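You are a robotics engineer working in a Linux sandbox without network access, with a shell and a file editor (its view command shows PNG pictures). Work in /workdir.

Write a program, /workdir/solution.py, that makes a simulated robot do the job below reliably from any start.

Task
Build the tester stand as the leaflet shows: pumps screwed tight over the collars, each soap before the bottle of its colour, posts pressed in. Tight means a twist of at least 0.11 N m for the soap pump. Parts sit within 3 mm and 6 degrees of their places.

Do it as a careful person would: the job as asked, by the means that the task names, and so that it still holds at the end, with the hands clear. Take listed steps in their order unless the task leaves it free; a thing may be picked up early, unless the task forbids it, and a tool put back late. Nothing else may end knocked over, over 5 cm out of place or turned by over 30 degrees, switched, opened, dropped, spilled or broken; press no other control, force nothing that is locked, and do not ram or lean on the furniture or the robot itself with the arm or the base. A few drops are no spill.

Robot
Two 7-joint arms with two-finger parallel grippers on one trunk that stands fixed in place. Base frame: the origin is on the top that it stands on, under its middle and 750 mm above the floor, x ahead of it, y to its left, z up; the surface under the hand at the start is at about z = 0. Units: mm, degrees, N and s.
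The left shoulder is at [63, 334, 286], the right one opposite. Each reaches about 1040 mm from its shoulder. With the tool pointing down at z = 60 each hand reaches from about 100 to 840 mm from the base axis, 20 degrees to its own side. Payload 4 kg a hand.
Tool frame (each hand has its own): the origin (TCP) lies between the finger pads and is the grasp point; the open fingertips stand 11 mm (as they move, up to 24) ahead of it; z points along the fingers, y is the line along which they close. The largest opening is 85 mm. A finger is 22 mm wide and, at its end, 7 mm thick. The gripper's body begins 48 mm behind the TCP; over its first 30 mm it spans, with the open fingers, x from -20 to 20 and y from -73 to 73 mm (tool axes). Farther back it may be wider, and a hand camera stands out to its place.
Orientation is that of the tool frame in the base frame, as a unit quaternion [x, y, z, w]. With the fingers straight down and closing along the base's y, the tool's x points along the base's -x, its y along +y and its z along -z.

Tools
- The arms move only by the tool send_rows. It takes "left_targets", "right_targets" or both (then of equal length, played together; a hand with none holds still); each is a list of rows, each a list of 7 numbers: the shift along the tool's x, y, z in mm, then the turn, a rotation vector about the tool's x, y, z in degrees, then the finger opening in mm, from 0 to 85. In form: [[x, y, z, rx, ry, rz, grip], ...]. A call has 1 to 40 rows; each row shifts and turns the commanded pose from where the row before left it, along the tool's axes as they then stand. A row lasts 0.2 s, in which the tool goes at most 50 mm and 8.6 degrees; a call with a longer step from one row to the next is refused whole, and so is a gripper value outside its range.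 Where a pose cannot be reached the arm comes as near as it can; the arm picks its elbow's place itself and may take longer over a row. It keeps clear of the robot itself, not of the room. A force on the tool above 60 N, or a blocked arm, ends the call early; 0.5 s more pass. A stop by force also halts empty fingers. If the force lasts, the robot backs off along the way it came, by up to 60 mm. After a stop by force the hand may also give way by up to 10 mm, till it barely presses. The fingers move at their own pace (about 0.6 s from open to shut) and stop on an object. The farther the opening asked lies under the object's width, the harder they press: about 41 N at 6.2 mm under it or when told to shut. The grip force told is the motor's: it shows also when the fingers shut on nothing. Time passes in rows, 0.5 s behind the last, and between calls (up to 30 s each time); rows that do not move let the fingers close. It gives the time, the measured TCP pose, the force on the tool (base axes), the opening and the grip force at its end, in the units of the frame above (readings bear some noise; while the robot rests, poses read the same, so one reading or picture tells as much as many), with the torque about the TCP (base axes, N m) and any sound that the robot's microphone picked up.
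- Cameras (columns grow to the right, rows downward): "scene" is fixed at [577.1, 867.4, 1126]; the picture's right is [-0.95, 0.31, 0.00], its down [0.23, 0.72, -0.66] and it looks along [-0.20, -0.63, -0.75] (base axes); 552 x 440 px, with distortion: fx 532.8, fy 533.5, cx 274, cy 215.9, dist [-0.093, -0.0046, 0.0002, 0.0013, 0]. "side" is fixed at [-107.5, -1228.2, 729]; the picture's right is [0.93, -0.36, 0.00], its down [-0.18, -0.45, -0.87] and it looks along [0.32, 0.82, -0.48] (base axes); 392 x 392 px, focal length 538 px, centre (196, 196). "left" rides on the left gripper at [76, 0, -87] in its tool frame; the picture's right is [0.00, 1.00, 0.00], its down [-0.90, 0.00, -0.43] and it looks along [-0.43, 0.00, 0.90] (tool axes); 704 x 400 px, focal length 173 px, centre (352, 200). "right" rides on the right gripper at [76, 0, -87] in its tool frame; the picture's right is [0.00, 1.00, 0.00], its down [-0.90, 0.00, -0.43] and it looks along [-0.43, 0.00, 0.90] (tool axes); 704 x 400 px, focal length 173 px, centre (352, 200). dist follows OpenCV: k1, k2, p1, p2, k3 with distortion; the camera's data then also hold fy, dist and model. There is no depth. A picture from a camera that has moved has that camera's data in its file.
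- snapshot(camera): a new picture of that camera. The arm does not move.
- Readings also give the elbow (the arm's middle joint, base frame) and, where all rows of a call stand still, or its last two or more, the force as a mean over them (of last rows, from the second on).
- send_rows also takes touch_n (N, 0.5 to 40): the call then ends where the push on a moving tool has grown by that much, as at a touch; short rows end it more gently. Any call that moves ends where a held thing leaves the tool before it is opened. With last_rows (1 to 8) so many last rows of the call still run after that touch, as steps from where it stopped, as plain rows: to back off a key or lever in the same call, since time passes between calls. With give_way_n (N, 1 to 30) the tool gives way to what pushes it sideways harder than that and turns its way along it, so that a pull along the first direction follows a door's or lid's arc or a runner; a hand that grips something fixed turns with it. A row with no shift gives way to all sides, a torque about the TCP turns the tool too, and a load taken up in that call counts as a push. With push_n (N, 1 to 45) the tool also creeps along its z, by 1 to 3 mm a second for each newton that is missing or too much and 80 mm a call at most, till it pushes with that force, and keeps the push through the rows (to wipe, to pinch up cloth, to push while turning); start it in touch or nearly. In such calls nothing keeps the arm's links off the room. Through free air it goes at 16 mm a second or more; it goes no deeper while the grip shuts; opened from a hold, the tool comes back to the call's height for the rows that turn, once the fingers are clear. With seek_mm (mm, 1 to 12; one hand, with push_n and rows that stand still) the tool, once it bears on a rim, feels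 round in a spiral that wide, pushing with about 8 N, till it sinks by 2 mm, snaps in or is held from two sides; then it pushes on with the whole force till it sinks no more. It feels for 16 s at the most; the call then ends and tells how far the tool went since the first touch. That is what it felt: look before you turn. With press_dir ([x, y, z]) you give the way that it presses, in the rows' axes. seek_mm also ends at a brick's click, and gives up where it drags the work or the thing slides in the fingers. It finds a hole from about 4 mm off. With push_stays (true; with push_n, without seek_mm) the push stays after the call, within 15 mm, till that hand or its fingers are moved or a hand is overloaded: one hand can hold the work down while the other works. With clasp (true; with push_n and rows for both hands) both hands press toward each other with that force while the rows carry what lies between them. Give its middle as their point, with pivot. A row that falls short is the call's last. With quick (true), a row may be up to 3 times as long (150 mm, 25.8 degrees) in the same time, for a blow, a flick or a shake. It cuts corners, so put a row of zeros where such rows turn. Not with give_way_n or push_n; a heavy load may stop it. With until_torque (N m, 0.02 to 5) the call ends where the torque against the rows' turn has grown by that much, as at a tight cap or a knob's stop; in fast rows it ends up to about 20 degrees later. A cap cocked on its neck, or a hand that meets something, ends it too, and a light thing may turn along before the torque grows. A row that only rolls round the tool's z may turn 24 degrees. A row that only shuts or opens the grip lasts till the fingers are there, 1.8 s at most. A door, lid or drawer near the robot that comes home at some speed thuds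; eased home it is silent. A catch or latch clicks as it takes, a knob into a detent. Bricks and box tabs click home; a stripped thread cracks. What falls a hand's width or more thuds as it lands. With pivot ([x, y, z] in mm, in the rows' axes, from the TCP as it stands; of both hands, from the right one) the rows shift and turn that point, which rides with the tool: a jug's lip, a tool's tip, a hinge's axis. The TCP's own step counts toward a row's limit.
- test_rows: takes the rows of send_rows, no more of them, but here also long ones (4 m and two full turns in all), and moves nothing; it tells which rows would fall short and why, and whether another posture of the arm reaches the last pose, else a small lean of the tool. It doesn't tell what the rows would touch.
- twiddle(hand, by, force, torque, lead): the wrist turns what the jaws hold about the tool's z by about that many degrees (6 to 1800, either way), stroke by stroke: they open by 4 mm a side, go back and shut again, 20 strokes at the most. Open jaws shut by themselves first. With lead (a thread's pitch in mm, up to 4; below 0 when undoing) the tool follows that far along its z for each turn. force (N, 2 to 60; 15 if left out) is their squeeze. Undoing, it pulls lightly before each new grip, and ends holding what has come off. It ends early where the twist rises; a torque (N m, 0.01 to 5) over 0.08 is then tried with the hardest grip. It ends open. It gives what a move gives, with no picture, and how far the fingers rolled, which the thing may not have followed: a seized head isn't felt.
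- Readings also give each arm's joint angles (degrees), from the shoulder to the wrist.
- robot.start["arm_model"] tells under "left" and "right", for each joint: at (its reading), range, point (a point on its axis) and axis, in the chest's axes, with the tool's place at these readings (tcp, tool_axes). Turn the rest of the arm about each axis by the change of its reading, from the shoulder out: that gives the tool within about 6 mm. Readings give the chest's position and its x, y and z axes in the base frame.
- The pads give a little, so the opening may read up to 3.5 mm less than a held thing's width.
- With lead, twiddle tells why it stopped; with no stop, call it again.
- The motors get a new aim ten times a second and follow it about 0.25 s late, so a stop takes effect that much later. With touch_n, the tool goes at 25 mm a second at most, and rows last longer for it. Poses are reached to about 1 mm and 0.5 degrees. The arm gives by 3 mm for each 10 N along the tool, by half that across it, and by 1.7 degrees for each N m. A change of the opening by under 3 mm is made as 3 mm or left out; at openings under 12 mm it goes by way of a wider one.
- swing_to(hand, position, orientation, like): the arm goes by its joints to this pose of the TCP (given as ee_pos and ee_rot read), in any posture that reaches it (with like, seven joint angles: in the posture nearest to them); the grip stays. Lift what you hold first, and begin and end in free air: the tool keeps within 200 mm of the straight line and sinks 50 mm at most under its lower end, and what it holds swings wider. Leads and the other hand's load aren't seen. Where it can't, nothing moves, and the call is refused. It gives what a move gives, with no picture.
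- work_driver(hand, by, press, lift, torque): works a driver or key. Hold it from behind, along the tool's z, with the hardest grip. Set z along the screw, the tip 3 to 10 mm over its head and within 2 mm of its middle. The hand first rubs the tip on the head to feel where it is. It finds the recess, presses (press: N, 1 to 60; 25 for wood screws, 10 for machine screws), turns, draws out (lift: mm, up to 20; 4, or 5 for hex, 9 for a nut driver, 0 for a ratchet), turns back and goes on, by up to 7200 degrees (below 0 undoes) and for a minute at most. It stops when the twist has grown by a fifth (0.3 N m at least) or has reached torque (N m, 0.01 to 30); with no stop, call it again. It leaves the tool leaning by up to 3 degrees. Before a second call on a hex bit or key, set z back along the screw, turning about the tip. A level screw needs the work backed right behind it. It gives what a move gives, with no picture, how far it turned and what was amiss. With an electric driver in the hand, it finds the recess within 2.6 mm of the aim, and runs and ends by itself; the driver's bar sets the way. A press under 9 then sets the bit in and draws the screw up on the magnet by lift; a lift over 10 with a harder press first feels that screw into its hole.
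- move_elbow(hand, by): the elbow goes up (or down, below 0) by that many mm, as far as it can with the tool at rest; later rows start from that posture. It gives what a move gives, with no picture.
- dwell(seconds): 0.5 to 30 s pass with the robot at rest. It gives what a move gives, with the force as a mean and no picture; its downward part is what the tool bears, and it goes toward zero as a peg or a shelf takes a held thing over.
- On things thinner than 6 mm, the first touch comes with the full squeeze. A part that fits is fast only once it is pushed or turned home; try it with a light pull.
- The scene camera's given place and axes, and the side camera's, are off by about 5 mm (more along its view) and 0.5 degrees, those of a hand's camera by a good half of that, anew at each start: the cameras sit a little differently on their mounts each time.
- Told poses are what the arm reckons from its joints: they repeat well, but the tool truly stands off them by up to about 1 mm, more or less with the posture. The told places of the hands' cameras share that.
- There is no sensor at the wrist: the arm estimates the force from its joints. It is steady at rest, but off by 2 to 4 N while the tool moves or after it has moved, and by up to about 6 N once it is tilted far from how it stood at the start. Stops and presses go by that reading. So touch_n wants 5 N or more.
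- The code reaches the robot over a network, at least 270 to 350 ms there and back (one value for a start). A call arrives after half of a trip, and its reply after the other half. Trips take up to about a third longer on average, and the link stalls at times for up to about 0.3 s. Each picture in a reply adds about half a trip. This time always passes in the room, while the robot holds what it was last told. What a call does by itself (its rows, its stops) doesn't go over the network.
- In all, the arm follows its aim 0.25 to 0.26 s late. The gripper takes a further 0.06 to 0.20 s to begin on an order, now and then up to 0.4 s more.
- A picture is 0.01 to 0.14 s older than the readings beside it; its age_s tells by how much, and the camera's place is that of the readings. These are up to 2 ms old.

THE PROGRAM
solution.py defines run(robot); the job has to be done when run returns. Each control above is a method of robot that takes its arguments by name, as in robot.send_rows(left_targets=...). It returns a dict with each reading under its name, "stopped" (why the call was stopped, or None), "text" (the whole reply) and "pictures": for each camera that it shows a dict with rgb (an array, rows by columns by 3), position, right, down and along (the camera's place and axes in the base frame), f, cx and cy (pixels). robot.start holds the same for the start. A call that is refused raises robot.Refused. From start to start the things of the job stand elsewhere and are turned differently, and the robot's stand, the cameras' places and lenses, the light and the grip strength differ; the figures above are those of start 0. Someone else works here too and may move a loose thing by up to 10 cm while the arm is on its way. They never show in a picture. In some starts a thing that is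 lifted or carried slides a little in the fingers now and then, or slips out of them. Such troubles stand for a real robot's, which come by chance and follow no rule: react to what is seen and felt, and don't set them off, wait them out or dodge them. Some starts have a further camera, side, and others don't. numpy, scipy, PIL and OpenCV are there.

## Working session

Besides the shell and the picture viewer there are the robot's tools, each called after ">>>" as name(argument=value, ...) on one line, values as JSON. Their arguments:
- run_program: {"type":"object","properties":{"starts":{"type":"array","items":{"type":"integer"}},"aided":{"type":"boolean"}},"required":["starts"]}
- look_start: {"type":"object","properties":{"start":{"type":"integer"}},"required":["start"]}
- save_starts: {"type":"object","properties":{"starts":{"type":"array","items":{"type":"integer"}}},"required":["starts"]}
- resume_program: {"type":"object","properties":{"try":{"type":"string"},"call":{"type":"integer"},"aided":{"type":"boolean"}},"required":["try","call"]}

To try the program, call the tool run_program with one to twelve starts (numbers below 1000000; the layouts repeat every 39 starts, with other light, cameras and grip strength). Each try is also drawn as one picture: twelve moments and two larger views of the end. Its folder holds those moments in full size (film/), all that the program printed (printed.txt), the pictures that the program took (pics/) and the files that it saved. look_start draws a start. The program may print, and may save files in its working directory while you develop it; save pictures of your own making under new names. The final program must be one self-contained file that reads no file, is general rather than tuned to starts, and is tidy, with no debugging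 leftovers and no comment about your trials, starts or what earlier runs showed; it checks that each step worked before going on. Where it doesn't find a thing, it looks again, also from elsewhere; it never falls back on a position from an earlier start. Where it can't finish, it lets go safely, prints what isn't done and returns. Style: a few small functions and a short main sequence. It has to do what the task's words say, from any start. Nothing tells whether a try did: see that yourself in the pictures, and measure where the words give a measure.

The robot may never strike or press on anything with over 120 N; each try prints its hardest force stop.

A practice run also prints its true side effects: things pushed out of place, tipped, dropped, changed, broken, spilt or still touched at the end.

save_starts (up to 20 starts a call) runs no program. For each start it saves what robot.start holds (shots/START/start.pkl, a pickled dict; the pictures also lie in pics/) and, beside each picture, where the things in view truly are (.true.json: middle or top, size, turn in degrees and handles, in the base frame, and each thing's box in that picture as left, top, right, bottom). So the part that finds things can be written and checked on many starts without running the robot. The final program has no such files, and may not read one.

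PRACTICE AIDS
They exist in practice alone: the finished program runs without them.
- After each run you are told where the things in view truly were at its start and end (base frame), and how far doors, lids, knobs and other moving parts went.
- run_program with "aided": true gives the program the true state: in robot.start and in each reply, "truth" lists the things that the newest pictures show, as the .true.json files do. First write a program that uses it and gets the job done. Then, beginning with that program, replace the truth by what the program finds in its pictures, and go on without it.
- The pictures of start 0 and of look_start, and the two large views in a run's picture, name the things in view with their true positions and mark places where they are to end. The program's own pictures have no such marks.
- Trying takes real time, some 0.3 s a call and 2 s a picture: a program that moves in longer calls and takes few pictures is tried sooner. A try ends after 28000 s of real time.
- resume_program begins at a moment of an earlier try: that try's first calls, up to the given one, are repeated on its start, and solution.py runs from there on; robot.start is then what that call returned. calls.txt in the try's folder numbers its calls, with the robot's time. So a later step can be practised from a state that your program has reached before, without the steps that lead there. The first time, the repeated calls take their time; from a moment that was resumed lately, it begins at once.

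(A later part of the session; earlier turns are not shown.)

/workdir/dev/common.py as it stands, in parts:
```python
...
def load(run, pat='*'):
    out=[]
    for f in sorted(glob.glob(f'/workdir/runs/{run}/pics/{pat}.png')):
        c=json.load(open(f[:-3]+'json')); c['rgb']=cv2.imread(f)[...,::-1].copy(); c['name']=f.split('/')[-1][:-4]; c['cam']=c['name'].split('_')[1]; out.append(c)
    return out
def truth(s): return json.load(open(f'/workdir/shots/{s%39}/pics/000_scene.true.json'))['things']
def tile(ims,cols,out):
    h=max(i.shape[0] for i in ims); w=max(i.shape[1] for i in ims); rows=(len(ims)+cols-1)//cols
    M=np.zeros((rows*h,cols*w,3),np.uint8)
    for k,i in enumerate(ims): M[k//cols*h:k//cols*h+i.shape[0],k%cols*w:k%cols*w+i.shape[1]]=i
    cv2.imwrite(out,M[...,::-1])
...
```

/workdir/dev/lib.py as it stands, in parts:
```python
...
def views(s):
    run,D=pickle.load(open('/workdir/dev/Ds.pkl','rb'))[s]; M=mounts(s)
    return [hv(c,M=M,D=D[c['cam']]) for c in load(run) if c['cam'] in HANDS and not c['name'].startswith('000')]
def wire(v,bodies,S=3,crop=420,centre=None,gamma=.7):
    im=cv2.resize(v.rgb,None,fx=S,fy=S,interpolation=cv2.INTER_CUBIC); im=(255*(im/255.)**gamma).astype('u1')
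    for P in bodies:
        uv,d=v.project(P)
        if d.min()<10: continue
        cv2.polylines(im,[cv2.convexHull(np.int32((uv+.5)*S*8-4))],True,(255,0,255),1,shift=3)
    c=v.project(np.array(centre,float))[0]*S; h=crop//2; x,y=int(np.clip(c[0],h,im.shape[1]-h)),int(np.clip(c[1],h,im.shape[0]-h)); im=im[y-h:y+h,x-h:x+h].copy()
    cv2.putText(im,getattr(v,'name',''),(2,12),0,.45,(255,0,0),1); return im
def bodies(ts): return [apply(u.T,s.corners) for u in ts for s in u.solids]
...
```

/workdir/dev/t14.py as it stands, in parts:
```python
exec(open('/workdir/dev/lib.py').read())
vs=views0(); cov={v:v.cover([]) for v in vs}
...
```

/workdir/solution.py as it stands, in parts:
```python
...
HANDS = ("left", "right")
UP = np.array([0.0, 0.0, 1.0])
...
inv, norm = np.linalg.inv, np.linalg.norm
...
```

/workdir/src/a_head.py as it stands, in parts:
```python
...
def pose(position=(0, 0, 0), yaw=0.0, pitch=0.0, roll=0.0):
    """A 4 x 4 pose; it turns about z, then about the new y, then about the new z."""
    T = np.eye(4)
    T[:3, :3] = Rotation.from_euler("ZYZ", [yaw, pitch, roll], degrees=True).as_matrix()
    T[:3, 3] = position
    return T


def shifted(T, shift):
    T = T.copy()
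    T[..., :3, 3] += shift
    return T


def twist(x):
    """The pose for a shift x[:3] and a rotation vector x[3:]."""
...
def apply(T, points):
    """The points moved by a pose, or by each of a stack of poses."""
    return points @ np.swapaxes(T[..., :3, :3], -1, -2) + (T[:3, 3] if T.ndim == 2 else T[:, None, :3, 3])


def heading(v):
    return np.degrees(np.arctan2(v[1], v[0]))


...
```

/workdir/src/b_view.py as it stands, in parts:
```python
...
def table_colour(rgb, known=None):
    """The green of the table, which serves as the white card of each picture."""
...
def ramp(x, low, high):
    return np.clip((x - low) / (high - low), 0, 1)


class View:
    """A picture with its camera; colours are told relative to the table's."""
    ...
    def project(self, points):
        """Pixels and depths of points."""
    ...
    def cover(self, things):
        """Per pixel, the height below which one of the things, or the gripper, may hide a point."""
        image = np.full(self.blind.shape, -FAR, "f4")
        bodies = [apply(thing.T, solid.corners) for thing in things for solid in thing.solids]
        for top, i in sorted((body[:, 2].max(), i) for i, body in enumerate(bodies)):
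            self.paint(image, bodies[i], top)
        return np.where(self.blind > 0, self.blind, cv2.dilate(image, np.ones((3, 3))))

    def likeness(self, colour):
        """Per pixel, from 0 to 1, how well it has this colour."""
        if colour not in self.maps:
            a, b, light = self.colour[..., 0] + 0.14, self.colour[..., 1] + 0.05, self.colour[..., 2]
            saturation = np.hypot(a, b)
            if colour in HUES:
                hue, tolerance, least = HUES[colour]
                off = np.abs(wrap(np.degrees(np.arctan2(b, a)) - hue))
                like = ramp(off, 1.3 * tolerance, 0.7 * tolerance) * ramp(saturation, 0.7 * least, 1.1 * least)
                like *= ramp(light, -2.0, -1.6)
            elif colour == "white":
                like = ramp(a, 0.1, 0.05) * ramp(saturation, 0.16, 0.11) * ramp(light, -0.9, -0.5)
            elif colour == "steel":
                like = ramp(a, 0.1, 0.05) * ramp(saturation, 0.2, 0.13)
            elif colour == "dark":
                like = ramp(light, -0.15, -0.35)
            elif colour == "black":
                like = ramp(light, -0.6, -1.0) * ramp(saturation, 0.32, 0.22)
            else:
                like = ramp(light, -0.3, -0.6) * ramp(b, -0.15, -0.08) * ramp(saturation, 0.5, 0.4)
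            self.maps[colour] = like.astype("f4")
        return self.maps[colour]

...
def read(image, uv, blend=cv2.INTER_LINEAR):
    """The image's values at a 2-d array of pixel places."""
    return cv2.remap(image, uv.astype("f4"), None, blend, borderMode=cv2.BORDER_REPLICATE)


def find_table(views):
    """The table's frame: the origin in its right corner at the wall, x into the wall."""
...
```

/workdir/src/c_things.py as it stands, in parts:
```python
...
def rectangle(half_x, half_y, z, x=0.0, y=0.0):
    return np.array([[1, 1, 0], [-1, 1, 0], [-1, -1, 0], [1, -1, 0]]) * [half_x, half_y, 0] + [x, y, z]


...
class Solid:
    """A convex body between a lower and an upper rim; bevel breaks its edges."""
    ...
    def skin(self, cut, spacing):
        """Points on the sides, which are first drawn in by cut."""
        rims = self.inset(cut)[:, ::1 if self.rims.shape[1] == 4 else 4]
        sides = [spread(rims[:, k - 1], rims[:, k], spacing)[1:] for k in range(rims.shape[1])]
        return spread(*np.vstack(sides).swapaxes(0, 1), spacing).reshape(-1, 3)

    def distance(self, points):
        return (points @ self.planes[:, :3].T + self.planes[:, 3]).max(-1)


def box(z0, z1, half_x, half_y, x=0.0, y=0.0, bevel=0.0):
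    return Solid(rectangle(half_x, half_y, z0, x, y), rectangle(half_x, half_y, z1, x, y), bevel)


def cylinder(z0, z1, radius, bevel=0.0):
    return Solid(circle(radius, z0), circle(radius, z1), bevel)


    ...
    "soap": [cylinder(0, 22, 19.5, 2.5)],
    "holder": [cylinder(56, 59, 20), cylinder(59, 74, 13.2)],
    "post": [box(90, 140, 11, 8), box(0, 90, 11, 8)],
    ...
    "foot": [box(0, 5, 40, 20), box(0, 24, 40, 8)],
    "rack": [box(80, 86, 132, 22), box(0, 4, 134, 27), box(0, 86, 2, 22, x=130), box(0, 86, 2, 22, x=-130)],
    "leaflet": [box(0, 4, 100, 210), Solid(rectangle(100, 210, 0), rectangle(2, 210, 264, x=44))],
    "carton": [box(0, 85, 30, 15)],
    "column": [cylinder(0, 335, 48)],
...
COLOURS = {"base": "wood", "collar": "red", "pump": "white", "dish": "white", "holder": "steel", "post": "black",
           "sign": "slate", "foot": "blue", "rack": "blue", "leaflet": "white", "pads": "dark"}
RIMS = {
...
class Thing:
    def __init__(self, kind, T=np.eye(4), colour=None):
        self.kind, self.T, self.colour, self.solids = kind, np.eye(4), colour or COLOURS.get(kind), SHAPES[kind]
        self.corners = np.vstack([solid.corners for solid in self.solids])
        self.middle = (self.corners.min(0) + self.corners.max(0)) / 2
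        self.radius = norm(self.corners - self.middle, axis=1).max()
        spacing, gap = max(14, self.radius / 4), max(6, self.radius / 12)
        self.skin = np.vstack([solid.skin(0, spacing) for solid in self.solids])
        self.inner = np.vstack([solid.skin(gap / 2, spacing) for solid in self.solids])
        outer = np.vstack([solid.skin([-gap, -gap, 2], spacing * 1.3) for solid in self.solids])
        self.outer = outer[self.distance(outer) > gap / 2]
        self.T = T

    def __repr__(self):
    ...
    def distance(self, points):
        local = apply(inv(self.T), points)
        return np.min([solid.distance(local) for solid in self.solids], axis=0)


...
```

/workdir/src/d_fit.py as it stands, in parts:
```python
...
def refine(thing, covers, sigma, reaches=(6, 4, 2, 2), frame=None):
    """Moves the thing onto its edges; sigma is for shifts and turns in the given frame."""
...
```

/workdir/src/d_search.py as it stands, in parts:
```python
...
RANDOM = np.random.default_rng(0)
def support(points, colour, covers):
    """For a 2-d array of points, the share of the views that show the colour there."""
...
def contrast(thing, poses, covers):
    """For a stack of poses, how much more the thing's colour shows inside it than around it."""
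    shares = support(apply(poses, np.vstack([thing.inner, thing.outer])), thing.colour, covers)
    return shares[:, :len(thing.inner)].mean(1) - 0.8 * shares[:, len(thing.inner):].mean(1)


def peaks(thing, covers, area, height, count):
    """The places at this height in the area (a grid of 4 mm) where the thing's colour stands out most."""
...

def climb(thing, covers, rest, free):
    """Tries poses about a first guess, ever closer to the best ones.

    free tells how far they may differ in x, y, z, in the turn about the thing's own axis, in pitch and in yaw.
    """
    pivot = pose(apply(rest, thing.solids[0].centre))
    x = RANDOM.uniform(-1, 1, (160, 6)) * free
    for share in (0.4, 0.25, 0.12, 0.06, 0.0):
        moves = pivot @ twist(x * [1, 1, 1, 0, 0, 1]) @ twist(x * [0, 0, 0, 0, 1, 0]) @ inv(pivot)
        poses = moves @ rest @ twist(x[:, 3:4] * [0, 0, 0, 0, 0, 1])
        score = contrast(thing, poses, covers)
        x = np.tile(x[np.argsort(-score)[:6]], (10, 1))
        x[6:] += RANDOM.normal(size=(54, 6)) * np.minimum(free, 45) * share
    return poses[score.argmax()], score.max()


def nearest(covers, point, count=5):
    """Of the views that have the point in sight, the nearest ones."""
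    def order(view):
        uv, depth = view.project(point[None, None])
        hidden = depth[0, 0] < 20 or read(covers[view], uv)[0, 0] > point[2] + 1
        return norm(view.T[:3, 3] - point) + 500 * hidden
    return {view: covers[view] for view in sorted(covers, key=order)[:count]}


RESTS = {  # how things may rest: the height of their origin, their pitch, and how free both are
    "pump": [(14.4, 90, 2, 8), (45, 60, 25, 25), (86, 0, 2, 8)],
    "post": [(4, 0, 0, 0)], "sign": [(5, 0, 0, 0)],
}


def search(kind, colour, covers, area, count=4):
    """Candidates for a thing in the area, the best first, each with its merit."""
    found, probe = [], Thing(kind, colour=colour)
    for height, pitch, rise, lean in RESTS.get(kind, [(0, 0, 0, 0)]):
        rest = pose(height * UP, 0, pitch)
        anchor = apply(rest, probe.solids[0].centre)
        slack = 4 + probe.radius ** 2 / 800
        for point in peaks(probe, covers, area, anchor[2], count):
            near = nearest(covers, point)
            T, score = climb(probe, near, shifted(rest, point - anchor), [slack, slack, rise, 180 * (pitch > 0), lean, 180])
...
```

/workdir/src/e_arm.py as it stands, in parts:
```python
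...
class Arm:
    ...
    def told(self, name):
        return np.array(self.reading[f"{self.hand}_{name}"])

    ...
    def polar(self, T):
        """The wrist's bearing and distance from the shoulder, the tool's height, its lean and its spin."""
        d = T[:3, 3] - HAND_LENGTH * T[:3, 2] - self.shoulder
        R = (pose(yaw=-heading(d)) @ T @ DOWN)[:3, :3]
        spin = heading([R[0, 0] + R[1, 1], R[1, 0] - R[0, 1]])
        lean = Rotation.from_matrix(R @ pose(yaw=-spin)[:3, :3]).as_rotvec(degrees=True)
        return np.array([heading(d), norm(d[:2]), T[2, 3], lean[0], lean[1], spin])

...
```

```bash
cd /workdir; python3 - <<'EOF'
s=open('src/c_things.py').read()
s=s.replace('''[cylinder(56, 59, 20), cylinder(59, 74, 13.2)]''','''[cylinder(57, 61, 20), cylinder(61, 74, 13)]''')
s=s.replace("box(0, 4, 134, 27)","box(0, 4, 132, 28)").replace("box(0, 85, 30, 15)","box(0, 52, 37.5, 15)")
s=s.replace("[box(0, 4, 100, 210), Solid(rectangle(100, 210, 0), rectangle(2, 210, 264, x=44))]","""[box(0, 3, 100, 210), Solid(rectangle(2, 210, 3, x=-98), rectangle(2, 210, 264, x=46)),
                Solid(rectangle(85, 165, 3, x=-10), rectangle(2, 165, 200, x=15))]""")
open('src/c_things.py','w').write(s)
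s=open('src/d_search.py').read()
s=s[:s.index('def climb')]+'''def climb(thing, covers, rest, free):
    """Tries poses about a first guess, ever closer to the best ones.

    free tells how far they may differ in x, y, z, in the turn about the thing's own axis, in pitch and in yaw.
    """
    pivot = pose(apply(rest, thing.solids[0].centre), heading(rest[:3, 1]) - 90)
    x = RANDOM.uniform(-1, 1, (160, 6)) * free
    for share in (0.4, 0.25, 0.12, 0.06, 0.0):
        moves = pivot @ twist(x * [1, 1, 1, 0, 0, 1]) @ twist(x * [0, 0, 0, 0, 1, 0]) @ inv(pivot)
        poses = moves @ rest @ twist(x[:, 3:4] * [0, 0, 0, 0, 0, 1])
        score = contrast(thing, poses, covers)
        x = np.tile(x[np.argsort(-score)[:6]], (10, 1))
        x[6:] += RANDOM.normal(size=(54, 6)) * np.minimum(free, 45) * share
    return poses[score.argmax()], score.max()


def nearest(covers, point, count=5):
    """Of the views that have the point in sight, the nearest ones."""
    def order(view):
        uv, depth = view.project(point[None, None])
        hidden = depth[0, 0] < 20 or read(covers[view], uv)[0, 0] > point[2] + 1
        return norm(view.T[:3, 3] - point) + 500 * hidden
    return {view: covers[view] for view in sorted(covers, key=order)[:count]}


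RESTS = {  # how things may rest: the height of their origin, their pitch, and how free both are
    "pump": [(14.4, 90, 2, 8), (45, 60, 25, 25), (86, 0, 2, 8)],
    "post": [(4, 0, 0, 0)], "sign": [(5, 0, 0, 0)],
}


def guesses(thing, covers, area, count=4):
    """Rough poses for the thing in the area."""
    found, slack = [], 4 + thing.radius ** 2 / 800
    for height, pitch, rise, lean in RESTS.get(thing.kind, [(0, 0, 0, 0)]):
        rest = pose(height * UP, 0, pitch)
        anchor = apply(rest, thing.solids[0].centre)
        free = [slack, slack, rise, 180 * (pitch > 0), lean, 180]
        found += [climb(thing, nearest(covers, point), shifted(rest, point - anchor), free)
                  for point in peaks(thing, covers, area, anchor[2], count)]
    found.sort(key=lambda f: -f[1])
    return [T for T, score in found[:count] if score > 0.6 * found[0][1]]


def judge(thing, T, covers):
    """Fits the thing from a rough pose; gives the merit of the fit, from 0 to 1, and the pose."""
    thing = Thing(thing.kind, T, thing.colour)
    near, free = nearest(covers, thing.centre), T[2, 2] < 0.9999
    match = refine(thing, near, [4, 4, 4 * free, 5 * free, 5 * free, 6], (8, 5, 3, 2, 2))
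    return match * max(contrast(thing, thing.T[None], near)[0], 0), thing.T
'''
open('src/d_search.py','w').write(s)
EOF
cat > dev/t12.py <<'EOF'
exec(open('/workdir/dev/lib.py').read())
C3=('yellow','pink','teal'); CN={'ginger':'yellow','lotus':'pink','seaweed':'teal'}
def err(t,s):
    c=t.centre if t.kind!='pump' else apply(t.T,np.array([0,0,-15.5]))
    d=[norm((c-u['centre'])[:2]) for u in truth(s) if u['name'].split()[-1]==t.kind and (t.colour not in C3 or any(CN.get(w)==t.colour for w in u['name'].split()))]
    return '' if not d else ' e%.1f'%min(d) if min(d)>2 else ''
for s in map(int,sys.argv[1:]):
  vs=views(s); TB=find_table(vs); t0=time.time()
  area=apply(TB,np.dstack([*np.mgrid[-760:-10:4.,20:1700:4.],np.zeros((188,420))]))
  things=[Thing('column',pose([60,y,0])) for y in(-330,330)]+[Thing('mast')]; K={}; out=[]
  for kind,col,n in [('base',None,1),('leaflet',None,2),('rack',None,1),('post',None,2),('foot',None,1),('sign',None,1)]+[('carton',c,2) for c in('purple','green','orange')]+[('bottle',c,1) for c in C3]+[('dish',None,3),('holder',None,1)]+[('soap',c,1) for c in C3]+[('collar',None,3),('pump',None,3)]:
    for k in range(n):
        cov={v:v.cover(things) for v in vs}; t=Thing(kind,colour=col)
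        if kind=='post': G=[K['rack'].T@pose([x,0,4]) for x in(-104,-58,58,104)]
        elif kind=='sign': G=[K['foot'].T@pose([0,0,5])]
        elif kind=='leaflet': G=[climb(t,nearest(cov,p),pose(p*[1,1,0],heading(TB[:,0])),[50,50,0,0,0,6])[0] for p in peaks(t,cov,area[-70:],2,3)]
        else: G=guesses(t,cov,area[:,:310])
        if kind=='base': G+=[T@pose(yaw=180) for T in G]
        r=sorted([judge(t,T,cov) for T in G],key=lambda r:-r[0])
        if r: t.T=r[0][1]; things.append(t); K[kind]=t
        nxt=[m for m,T in r if norm((T-t.T)[:3,3])>25 or kind=='base' and T[:3,0]@t.T[:3,0]<0]
        out.append(f"{(col or '')[:1]}{kind[:4]} {r[0][0] if r else 0:.2f}"+(f'/{nxt[0]:.2f}' if nxt and k==n-1 else '')+(err(t,s) if r else ' NONE'))
  print(s,'%.0fs'%(time.time()-t0),', '.join(out).replace('0.','.'))
  pickle.dump([(t.kind,t.T,t.colour) for t in things],open(f'dev/w{s}.pkl','wb'))
EOF
export OMP_NUM_THREADS=1; (python3 dev/t12.py 0 1 2 3 6 10 > /tmp/a1 2>&1 &  python3 dev/t12.py 11 14 18 20 22 37 > /tmp/a2 2>&1; wait); cat /tmp/a1 /tmp/a2
```

```text
0 11s base .78/.23, leaf .16, leaf .11, rack .51, post .18, post .14/.00, foot .30, sign .19, pcart .49, pcart .47, gcart .49, gcart .46, ocart .63, ocart .46, ybott .43, pbott .40, tbott .37/.09, dish .69, dish .66, dish .63/.09, hold .52, ysoap .74, psoap .72, tsoap .73, coll .86, coll .80, coll .73, pump .62 e293.4, pump .54 e292.5, pump .53/.13 e4.8
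1 10s base .76/.20, leaf .24, leaf .19/.03, rack .57, post .22, post .17/.00, foot .25, sign .36, pcart .45, pcart .43, gcart .43, gcart .39, ocart .44, ocart .41, ybott .47, pbott .27, tbott .33/.05, dish .67, dish .65, dish .47/.22 e2.5, hold .57, ysoap .77, psoap .67, tsoap .64, coll .83, coll .74, coll .60 e2.3, pump .47 e2.0, pump .42 e342.6, pump .46/.12 e204.3
2 10s base .78/.24, leaf .03, leaf .15/.03, rack .53, post .20, post .19/.00, foot .18, sign .33, pcart .37, pcart .34, gcart .43, gcart .31, ocart .60, ocart .41, ybott .43, pbott .17/.04, tbott .30/.05, dish .66, dish .57, dish .46/.11 e2.3, hold .50/.12, ysoap .72, psoap .72 e2.2, tsoap .64, coll .88, coll .89, coll .75, pump .63 e197.2, pump .49 e2.9, pump .50/.12 e7.2
3 11s base .73/.22, leaf .06, leaf .03/.01, rack .50, post .19, post .16/.00, foot .31, sign .21, pcart .38, pcart .33, gcart .42, gcart .27, ocart .53, ocart .38, ybott .28, pbott .05/.04 e6.3, tbott .26 e2.2, dish .51, dish .47 e2.1, dish .44 e2.9, hold .56/.05 e2.9, ysoap .68, psoap .59 e2.0, tsoap .63 e2.2, coll .73, coll .70, coll .60, pump .55 e5.2, pump .53 e23.4, pump .47/.10 e384.8
6 10s base .73/.20, leaf .24, leaf .14/.01, rack .51, post .22, post .19/.00, foot .30, sign .27, pcart .45, pcart .42, gcart .40, gcart .39, ocart .53, ocart .49, ybott .45, pbott .46, tbott .29/.04, dish .63, dish .61, dish .60/.14, hold .65/.12 e2.3, ysoap .75, psoap .72, tsoap .61, coll .85, coll .80, coll .79, pump .55 e144.0, pump .54 e165.6, pump .55/.17 e3.1
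10 11s base .72/.17, leaf .13, leaf .06, rack .54, post .24, post .22/.00, foot .22, sign .29, pcart .42, pcart .37, gcart .43, gcart .27, ocart .50, ocart .45, ybott .45, pbott .26/.04, tbott .28/.04, dish .58, dish .54, dish .55/.08 e2.8, hold .41/.02, ysoap .71, psoap .73, tsoap .61, coll .83, coll .78, coll .06, pump .47 e21.9, pump .49 e2.6, pump .42/.12 e215.8
11 12s base .77/.21, leaf .22, leaf .05/.03, rack .57, post .22, post .19/.00, foot .29, sign .30, pcart .46, pcart .39, gcart .47, gcart .33, ocart .46, ocart .42, ybott .33/.05, pbott .37, tbott .30, dish .60, dish .54, dish .49/.15, hold .44 e3.0, ysoap .81, psoap .70, tsoap .72, coll .87, coll .84, coll .80, pump .56 e4.5, pump .55 e372.7, pump .47/.09 e287.7
14 11s base .78/.21, leaf .11, leaf .03/.01, rack .41, post .14, post .14/.00, foot .21, sign .38 e2.5, pcart .47, pcart .39, gcart .45, gcart .33, ocart .57, ocart .42, ybott .41, pbott .26, tbott .22/.04, dish .64, dish .59, dish .52/.26 e2.2, hold .66, ysoap .76 e2.2, psoap .63, tsoap .71, coll .90 e2.6, coll .82, coll .65 e2.3, pump .50 e13.3, pump .47 e3.3, pump .44/.07 e203.6
18 11s base .76/.22, leaf .04, leaf .02, rack .51, post .18, post .18/.00, foot .29, sign .32, pcart .41, pcart .35, gcart .43, gcart .12, ocart .52, ocart .43, ybott .42/.05, pbott .32, tbott .24/.04, dish .62, dish .63, dish .48/.11, hold .43/.23, ysoap .79, psoap .67, tsoap .73, coll .88, coll .78, coll .76, pump .43 e69.9, pump .51 e134.6, pump .17/.15 e466.9
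20 12s base .75/.22, leaf .03, leaf .04/.01, rack .14, post .05, post .00/.00, foot .31, sign .19, pcart .48, pcart .34, gcart .40, gcart .27, ocart .55, ocart .46, ybott .27/.05, pbott .37, tbott .29, dish .65, dish .51 e2.1, dish .48/.21, hold .70/.16, ysoap .71, psoap .64, tsoap .70, coll .84, coll .76, coll .76, pump .46 e25.8, pump .29 e168.5, pump .47/.14 e5.2
22 12s base .81/.22, leaf .07, leaf .02/.01, rack .55, post .14, post .11/.00, foot .30, sign .22, pcart .43, pcart .42, gcart .42, gcart .34, ocart .52, ocart .42/.09, ybott .36, pbott .32, tbott .29/.05, dish .68, dish .63, dish .59/.14, hold .65/.21, ysoap .77, psoap .71, tsoap .65, coll .85, coll .84, coll .79, pump .49 e24.6, pump .60 e108.0, pump .33/.18 e4.8
37 10s base .72/.18, leaf .22, leaf .03, rack .52, post .16, post .16/.00, foot .19, sign .27, pcart .37, pcart .37, gcart .38, gcart .31, ocart .42, ocart .42, ybott .41/.04, pbott .22/.04, tbott .40/.04 e2.0, dish .63, dish .61, dish .53/.23, hold .54/.13, ysoap .78, psoap .68, tsoap .40, coll .82, coll .76 e2.6, coll .38, pump .56 e273.5, pump .52 e23.9, pump .17/.07 e677.9
```

```bash
cd /workdir
cat > dev/t15.py <<'EOF'
exec(open('/workdir/dev/lib.py').read())
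ims=[]
for a in sys.argv[1:]:
    s,kind,k=a.split(':')[:3]; s=int(s); W=[Thing(*w) for w in pickle.load(open(f'dev/w{s}.pkl','rb'))]
    t=[w for w in W if w.kind==kind][int(k)]; vs=views(s); cov={v:v.cover([]) for v in vs}
    c=np.array([*map(float,a.split(':')[3:]),10]) if a.count(':')>2 else t.centre
    for v in list(nearest(cov,c,2)):
        v.name=f'{s} {v.name}'; ims.append(wire(v,bodies([w for w in W if w.kind not in('mast','column')]),centre=c,S=1 if kind=='leaflet' else 2.6,crop=380))
tile(ims,4,'view/a.png')
EOF
rm -f view/a.png; python3 dev/t15.py 20:rack:0 3:bottle:1 10:collar:2 18:pump:2 37:pump:2 3:leaflet:0 18:leaflet:0 2:leaflet:0
```

```text
(no output)
```

View /workdir/view/a.png

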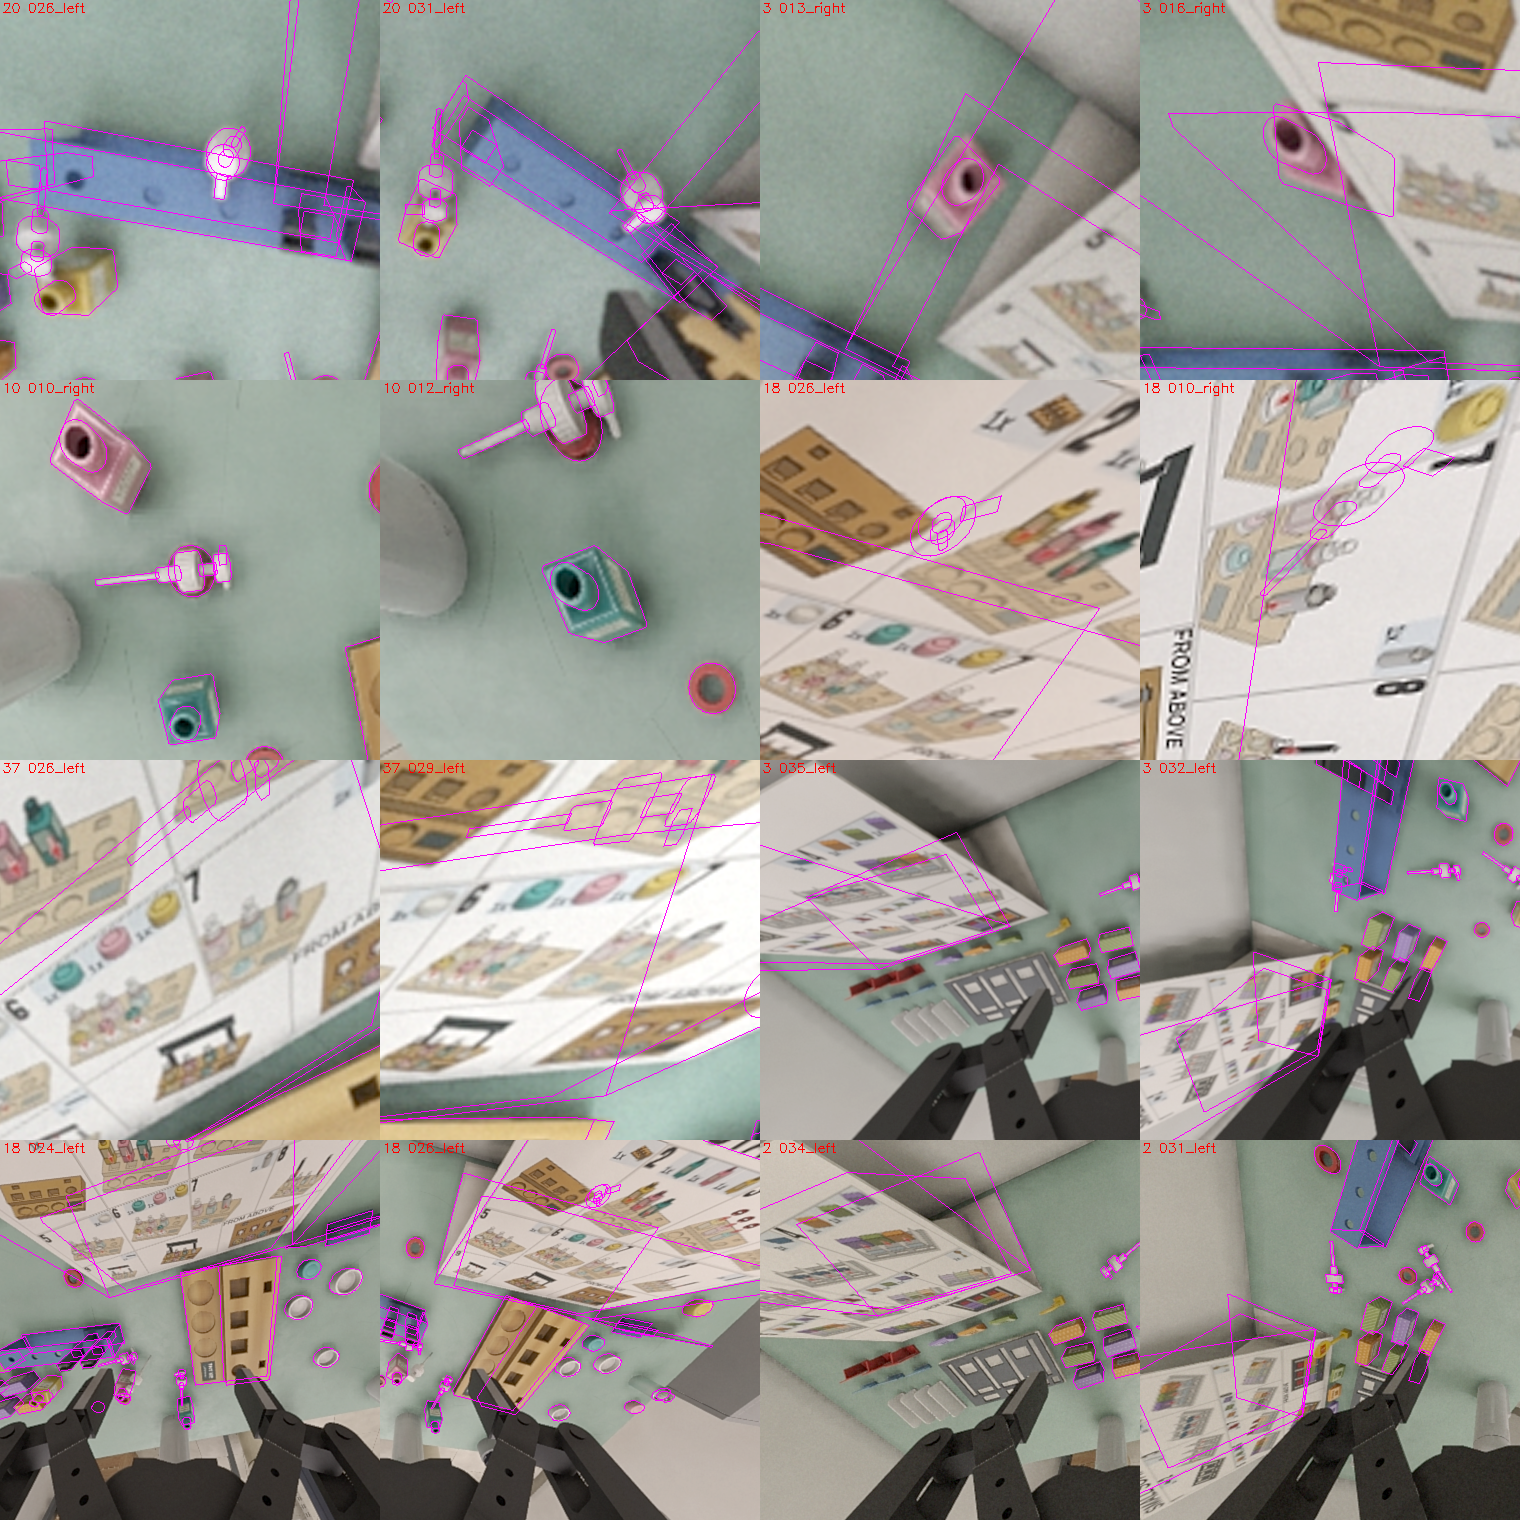

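```bash
cd /workdir; python3 - <<'EOF'
s=open('src/d_search.py').read()
a=s.index("    pivot = pose(apply(rest"); b=s.index("def nearest")
s=s[:a]+'''    pivot = pose(apply(rest, thing.solids[0].centre), heading(rest[:3, 1]) - 90)
    x = RANDOM.uniform(-1, 1, (160, 6)) * free
    for share in np.geomspace(0.6, 0.05, 8):
        moves = twist(x * [0, 0, 0, 0, 0, 1]) @ twist(x * [1, 1, 1, 0, 1, 0])
        poses = pivot @ moves @ inv(pivot) @ rest @ twist(x[:, 3:4] * [0, 0, 0, 0, 0, 1])
        score = contrast(thing, poses, covers)
        x = np.tile(x[np.argsort(-score)[:5]], (10, 1))
        x[5:] += RANDOM.normal(size=(45, 6)) * RANDOM.integers(2, size=(45, 6)) * np.minimum(free, 70) * share
    return poses[score.argmax()], score.max()


'''+s[b:]
s=s.replace("4 + thing.radius ** 2 / 800","min(4 + thing.radius ** 2 / 500, 45)")
open('src/d_search.py','w').write(s)
s=open('src/c_things.py').read()
a=s.index("        spacing, gap = max"); b=s.index("        self.T = T\n")
s=s[:a]+'''        spacing, gap = max(14, self.radius / 5), max(6, self.radius / 20)
        seen = self.solids[:1] if kind == "leaflet" else self.solids
        self.skin = np.vstack([solid.skin(0, spacing) for solid in self.solids])
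        self.inner = np.vstack([solid.skin(gap / 2, spacing) for solid in seen])
        outer = np.vstack([solid.skin([-gap, -gap, 2], spacing * 1.3) for solid in seen])
        self.outer = outer[self.distance(outer) > gap / 2]
'''+s[b:]
s=s.replace('"leaflet": "white"','"leaflet": "paper"')
open('src/c_things.py','w').write(s)
s=open('src/b_view.py').read()
s=s.replace('''            elif colour == "dark":''','''            elif colour == "paper":
                like = ramp(a, 0.1, 0.05)
            elif colour == "dark":''')
open('src/b_view.py','w').write(s)
s=open('dev/t12.py').read()
s=s.replace("[climb(t,nearest(cov,p),pose(p*[1,1,0],heading(TB[:,0])),[50,50,0,0,0,6])[0] for p in peaks(t,cov,area[-70:],2,3)]","[climb(t,nearest(cov,p),pose(p,heading(TB[:,0])),[30,150,0,0,0,4])[0] for p in apply(TB,np.array([[-100,u,0.] for u in((450,650) if k==0 else (1450,))]))]")
s=s.replace("+(err(t,s) if r else ' NONE'))","+(err(t,s) if r else ' NONE')+(str((inv(TB)@t.T)[:2,3].round().astype(int).tolist()) if kind=='leaflet' else ''))")
s=s.replace("if min(d)>2 else","if 3<min(d) and t.kind!='pump' else")
s=s.replace("  print(s,'%.0fs'","  out=[o for o in out if 'cart' not in o and 'soap' not in o]; print(s,'%.0fs'")
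open('dev/t12.py','w').write(s)
EOF
export OMP_NUM_THREADS=1; (python3 dev/t12.py 0 1 2 3 6 10 > /tmp/a1 2>&1 &  python3 dev/t12.py 11 14 18 20 22 37 > /tmp/a2 2>&1; wait); cat /tmp/a1 /tmp/a2
```

```text
0 11s base .72/.20, leaf .35[-98, 569], leaf .45[-98, 1472], rack .46, post .19, post .15/.00, foot .30, sign .19, ybott .43, pbott .40, tbott .37/.09, dish .69, dish .66, dish .63/.14, hold .57, coll .85, coll .80, coll .72, pump .67, pump .57, pump .52/.18
1 12s base .70/.18, leaf .42[-103, 574], leaf .40[-102, 1476], rack .49, post .24, post .20/.00, foot .25, sign .33, ybott .47, pbott .27, tbott .32/.05, dish .67, dish .65, dish .47/.21, hold .58, coll .83, coll .74, coll .59, pump .50, pump .47, pump .09/.09
2 11s base .70/.21, leaf .37[-98, 566], leaf .29[-100, 1467], rack .43, post .20, post .20/.00, foot .17, sign .33, ybott .43, pbott .17/.04, tbott .30/.05, dish .67, dish .57, dish .47/.09, hold .50/.11, coll .88, coll .87, coll .74, pump .64, pump .50, pump .59/.13
3 11s base .66/.15, leaf .35[-101, 551], leaf .29[-105, 1469], rack .47, post .24, post .21/.00, foot .31, sign .20, ybott .29, pbott .39, tbott .26, dish .51, dish .48, dish .44/.03, hold .56/.10, coll .73, coll .71, coll .60, pump .60, pump .54, pump .47/.20
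6 11s base .66/.14, leaf .35[-92, 595], leaf .41[-101, 1474], rack .44, post .23, post .21/.00, foot .30, sign .24, ybott .44, pbott .46, tbott .29/.04, dish .64, dish .62, dish .61/.15, hold .64, coll .84, coll .80, coll .78, pump .57, pump .51, pump .52/.13
10 11s base .66/.14, leaf .36[-93, 573], leaf .40[-98, 1477], rack .48, post .25, post .23/.00, foot .22, sign .26, ybott .45, pbott .27/.04, tbott .27/.05, dish .57, dish .55, dish .55/.05, hold .40/.07, coll .83, coll .77, coll .05, pump .49, pump .41, pump .44/.13
11 10s base .69/.15, leaf .39[-103, 584], leaf .40[-102, 1485], rack .52, post .24, post .19/.00, foot .29, sign .25, ybott .33/.05, pbott .36, tbott .30, dish .61, dish .55, dish .48/.15, hold .48 e3.3, coll .87, coll .84, coll .80, pump .53, pump .53, pump .48/.15
14 11s base .70/.15, leaf .43[-101, 574], leaf .41[-100, 1478], rack .48, post .22, post .22/.00, foot .21, sign .35, ybott .40, pbott .26, tbott .22/.04, dish .64, dish .59, dish .52/.08, hold .68/.06, coll .90, coll .82, coll .65, pump .51, pump .58, pump .16/.11
18 11s base .70/.19, leaf .37[-98, 569], leaf .36[-99, 1472], rack .47, post .21, post .21/.00, foot .29, sign .28, ybott .42/.04, pbott .31, tbott .24/.04, dish .63, dish .61, dish .47/.15, hold .45/.23, coll .88, coll .77, coll .76, pump .53, pump .50, pump .28/.23
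20 11s base .68/.13, leaf .41[-97, 575], leaf .37[-98, 1478], rack .40, post .18, post .18/.00, foot .32, sign .17, ybott .27/.05, pbott .37, tbott .29, dish .66, dish .50, dish .48/.11, hold .71/.18, coll .84, coll .76, coll .75, pump .49, pump .21, pump .15/.11
22 11s base .69/.18, leaf .39[-104, 577], leaf .46[-100, 1473], rack .49, post .16, post .13/.00, foot .30, sign .23, ybott .37, pbott .32, tbott .29/.05, dish .68, dish .63, dish .58/.14, hold .65/.22, coll .86, coll .83, coll .81, pump .60, pump .46, pump .36/.10
37 11s base .67/.15, leaf .40[-99, 564], leaf .39[-102, 1482], rack .51, post .22, post .18/.00, foot .20, sign .25, ybott .43, pbott .22/.04, tbott .41/.06, dish .63, dish .61, dish .53/.19, hold .55/.11, coll .83, coll .75, coll .38, pump .49, pump .52, pump .43/.11
```

```bash
cd /workdir; cat > dev/t16.py <<'EOF'
exec(open('/workdir/dev/lib.py').read())
ims=[]
for s in map(int,sys.argv[1:]):
    W=[Thing(*w) for w in pickle.load(open(f'dev/w{s}.pkl','rb'))]; vs=views(s); TB=find_table(vs)
    area=apply(TB,np.dstack([*np.mgrid[-760:-10:2.,500:1260:2.],np.zeros((375,380))]))
    cov={v:v.cover([w for w in W if w.kind!='pump']) for v in vs}
    im=np.dstack([support(area+z*UP,'white',cov) for z in (14,35,60)]); im=(im*255).astype('u1').copy()
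    for w in W:
        if w.kind in('pump','bottle','collar','rack','carton'):
          for P in bodies([w]) if w.kind!='pump' else [apply(w.T,np.array([[0,0,-71.],[0,0,40]]))]:
            q=(apply(inv(TB),P)[:,:2]-[-760,500])[:,::-1]/2; cv2.polylines(im,[cv2.convexHull(np.int32(q))],True,(255,0,255) if w.kind=='pump' else (255,255,0),1)
    im=im[::-1,::-1].copy(); cv2.putText(im,str(s),(2,14),0,.6,(255,0,0),2); ims.append(im)
    print(s,[(w.T[:3,3].round().tolist(),round(np.degrees(np.arccos(w.T[2,2])))) for w in W if w.kind=='pump'])
tile(ims,4,'view/a.png')
EOF
rm -f view/a.png; python3 dev/t16.py 1 14 20 18
```

```text
1 [([206.0, 196.0, 16.0], 90), ([290.0, 521.0, 17.0], 89), ([545.0, -204.0, 13.0], 98)]
14 [([313.0, 348.0, 15.0], 90), ([337.0, 450.0, 15.0], 90), ([579.0, -108.0, 13.0], 90)]
20 [([295.0, 360.0, 16.0], 89), ([632.0, 355.0, 8.0], 86), ([459.0, 602.0, 58.0], 38)]
18 [([239.0, 257.0, 17.0], 99), ([362.0, 394.0, 15.0], 91), ([324.0, 354.0, 59.0], 35)]
```

View /workdir/view/a.png

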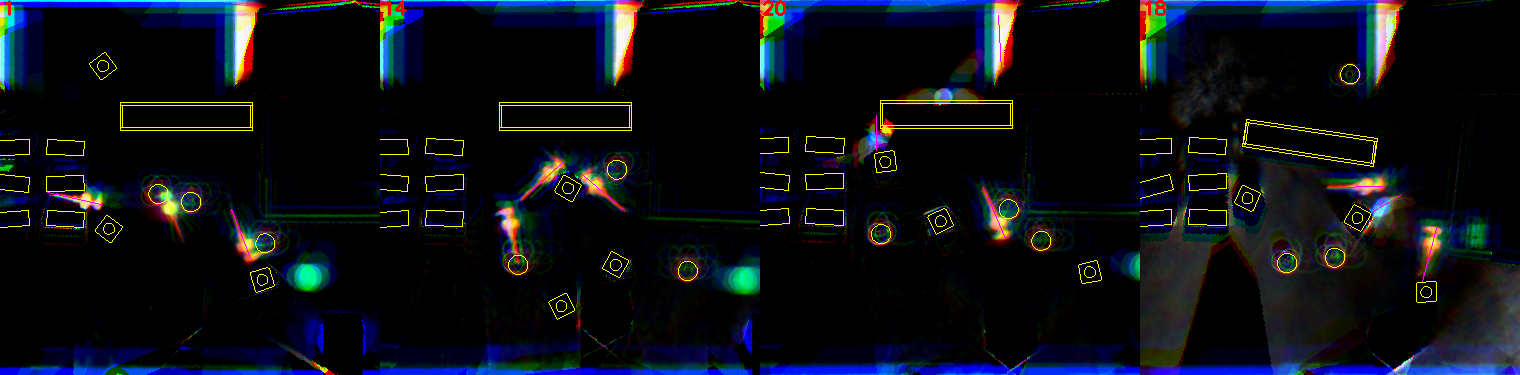

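```bash
cd /workdir; python3 - <<'EOF'
s=open('src/c_things.py').read()
a=s.index('    "leaflet": ['); b=s.index('    "carton"')
s=s[:a]+'''    "leaflet": [box(0, 3, 100, 210), Solid(rectangle(100, 210, 3), rectangle(2, 210, 264, x=46))],
    "wall": [box(0, 1200, 150, 1400, x=150, y=800)],
'''+s[b:]
open('src/c_things.py','w').write(s)
s=open('src/d_search.py').read()
s=s.replace("def guesses(thing, covers, area, count=4):","def guesses(thing, covers, area, count=5):")
open('src/d_search.py','w').write(s)
s=open('dev/t12.py').read()
s=s.replace("+[Thing('mast')]","+[Thing('mast'),Thing('wall',TB)]").replace("+(str((inv(TB)@t.T)[:2,3].round().astype(int).tolist()) if kind=='leaflet' else '')","")
s=s.replace("'soap' not in o]","'soap' not in o and 'bott' not in o and 'coll' not in o]")
open('dev/t12.py','w').write(s)
EOF
export OMP_NUM_THREADS=1; (python3 dev/t12.py 0 1 2 3 6 10 > /tmp/a1 2>&1 &  python3 dev/t12.py 11 14 18 20 22 37 > /tmp/a2 2>&1; wait); cat /tmp/a1 /tmp/a2
```

```text
0 11s base .72/.20, leaf .73, leaf .66, rack .46, post .19, post .16/.00, foot .30, sign .19, dish .69, dish .65, dish .63, hold .55, pump .60, pump .56, pump .52/.13
1 15s base .70/.16, leaf .82, leaf .66, rack .49, post .23, post .19/.00, foot .25, sign .33, dish .67, dish .64, dish .47, hold .58, pump .47, pump .46, pump .44/.12
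2 15s base .70/.21, leaf .66, leaf .55, rack .43, post .21, post .20/.00, foot .18, sign .33, dish .60, dish .57, dish .46, hold .49, pump .59, pump .48, pump .55/.11
3 14s base .66/.17, leaf .62, leaf .53, rack .47, post .24, post .21/.00, foot .31, sign .20, dish .51, dish .47, dish .43, hold .52/.04, pump .55, pump .46, pump .54/.08
6 15s base .66/.13, leaf .48, leaf .64, rack .43, post .23, post .21/.00, foot .30, sign .24, dish .64, dish .61, dish .61, hold .62/.09, pump .57, pump .55, pump .52/.13
10 12s base .66/.16, leaf .47, leaf .42, rack .48, post .25, post .22/.00, foot .22, sign .26, dish .57, dish .55, dish .54/.10, hold .53, pump .51, pump .45, pump .47/.09
11 12s base .69/.15, leaf .82, leaf .63, rack .52, post .24, post .16/.00, foot .29, sign .25, dish .60, dish .54, dish .49, hold .50/.03 e3.5, pump .55, pump .57, pump .53/.18
14 12s base .70/.15, leaf .84, leaf .51, rack .48, post .22, post .22/.00, foot .21, sign .36, dish .65, dish .59, dish .52, hold .68/.09, pump .54, pump .57, pump .43/.11
18 13s base .70/.19, leaf .73, leaf .45, rack .47, post .21, post .21/.00, foot .29, sign .28, dish .63, dish .63, dish .49, hold .42/.24, pump .47, pump .45, pump .25/.11
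20 15s base .68/.13, leaf .70, leaf .45, rack .40, post .18, post .18/.00, foot .29, sign .17, dish .66, dish .51, dish .47, hold .71/.19, pump .52, pump .43, pump .25/.10
22 15s base .74/.18, leaf .81, leaf .66, rack .49, post .16, post .13/.00, foot .30, sign .23, dish .69, dish .63, dish .59, hold .67/.22, pump .56, pump .50, pump .34/.10
37 16s base .67/.14, leaf .72, leaf .64, rack .50, post .22, post .19/.00, foot .20, sign .25, dish .63, dish .61, dish .53, hold .54, pump .53, pump .52, pump .44/.13
```

```bash
cd /workdir; cat > dev/t17.py <<'EOF'
exec(open('/workdir/dev/lib.py').read())
class R: pass
for s in range(39):
    d=pickle.load(open(f'shots/{s}/start.pkl','rb')); r=R(); r.start=d
    vs=[View(c,table_colour(c['rgb'])) for c in d['pictures'].values()]; TB=find_table(vs)
    o=f"{s} T{TB[:2,3].round().astype(int).tolist()} {heading(TB[:,0]):.0f}"
    for h in HANDS:
        a=Arm(r,h); p=a.polar(a.T); o+=f" |{h[0]} b{p[0]:.0f} r{p[1]:.0f} z{p[2]:.0f} sp{p[5]:.0f} w{-apply(inv(TB),a.T[:3,3])[0]:.0f} q3 {a.told('joint angles')[2]:.0f} q7 {a.told('joint angles')[6]:.0f}"
    if s%3==1: print(o)
EOF
python3 dev/t17.py; tail -5 runs/007_start4/printed.txt; head -14 runs/007_start4/calls.txt | tr '\n' ';'
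```

```text
1 T[707, -573] 0 |l b-38 r504 z369 sp-142 w243 q3 -9 q7 140 |r b-11 r496 z272 sp-169 w160 q3 53 q7 -147
4 T[150, -555] -45 |l b3 r356 z347 sp177 w452 q3 76 q7 140 |r b47 r467 z321 sp133 w243 q3 2 q7 133
7 T[750, -585] 0 |l b-32 r461 z287 sp-148 w298 q3 -28 q7 138 |r b-4 r353 z305 sp-176 w338 q3 77 q7 138
10 T[750, -480] 0 |l b-24 r406 z320 sp-156 w320 q3 -42 q7 144 |r b27 r425 z326 sp153 w311 q3 -37 q7 142
13 T[746, -420] 0 |l b-4 r390 z312 sp-177 w296 q3 -91 q7 136 |r b39 r395 z358 sp141 w379 q3 -18 q7 137
16 T[749, -475] -0 |l b-22 r389 z368 sp-158 w333 q3 -33 q7 151 |r b11 r432 z328 sp169 w266 q3 -67 q7 144
19 T[750, -570] 0 |l b-32 r464 z346 sp-148 w298 q3 -20 q7 142 |r b11 r321 z334 sp168 w376 q3 74 q7 130
22 T[755, -676] 0 |l b-34 r475 z369 sp-146 w300 q3 -19 q7 140 |r b-11 r324 z309 sp-169 w377 q3 68 q7 137
25 T[750, -450] 0 |l b-18 r362 z356 sp-162 w345 q3 -34 q7 157 |r b26 r420 z335 sp154 w313 q3 -43 q7 141
28 T[750, -736] -0 |l b-43 r544 z368 sp-137 w299 q3 3 q7 138 |r b-36 r400 z369 sp-145 w365 q3 26 q7 -139
31 T[695, -590] 0 |l b-33 r472 z369 sp-147 w241 q3 -16 q7 142 |r b4 r392 z330 sp176 w244 q3 -86 q7 141
34 T[744, -567] -0 |l b-28 r542 z297 sp-152 w212 q3 -27 q7 142 |r b2 r382 z264 sp178 w305 q3 -92 q7 132
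37 T[755, -545] 0 |l b-24 r402 z319 sp-156 w327 q3 -38 q7 146 |r b9 r419 z278 sp171 w281 q3 -78 q7 136
           ~~~~~~~~~~~~^^
Refused: row 1 steps farther than a row can; nothing moved
1 2.0 s send_rows;2 3.4 s send_rows;3 11.4 s swing_to;4 19.1 s swing_to;5 21.1 s send_rows;6 23.7 s send_rows;7 24.0 s snapshot;8 26.6 s send_rows;9 27.0 s snapshot;10 30.8 s send_rows;11 32.7 s send_rows;12 38.5 s send_rows;13 38.8 s snapshot;14 41.0 s send_rows;
```

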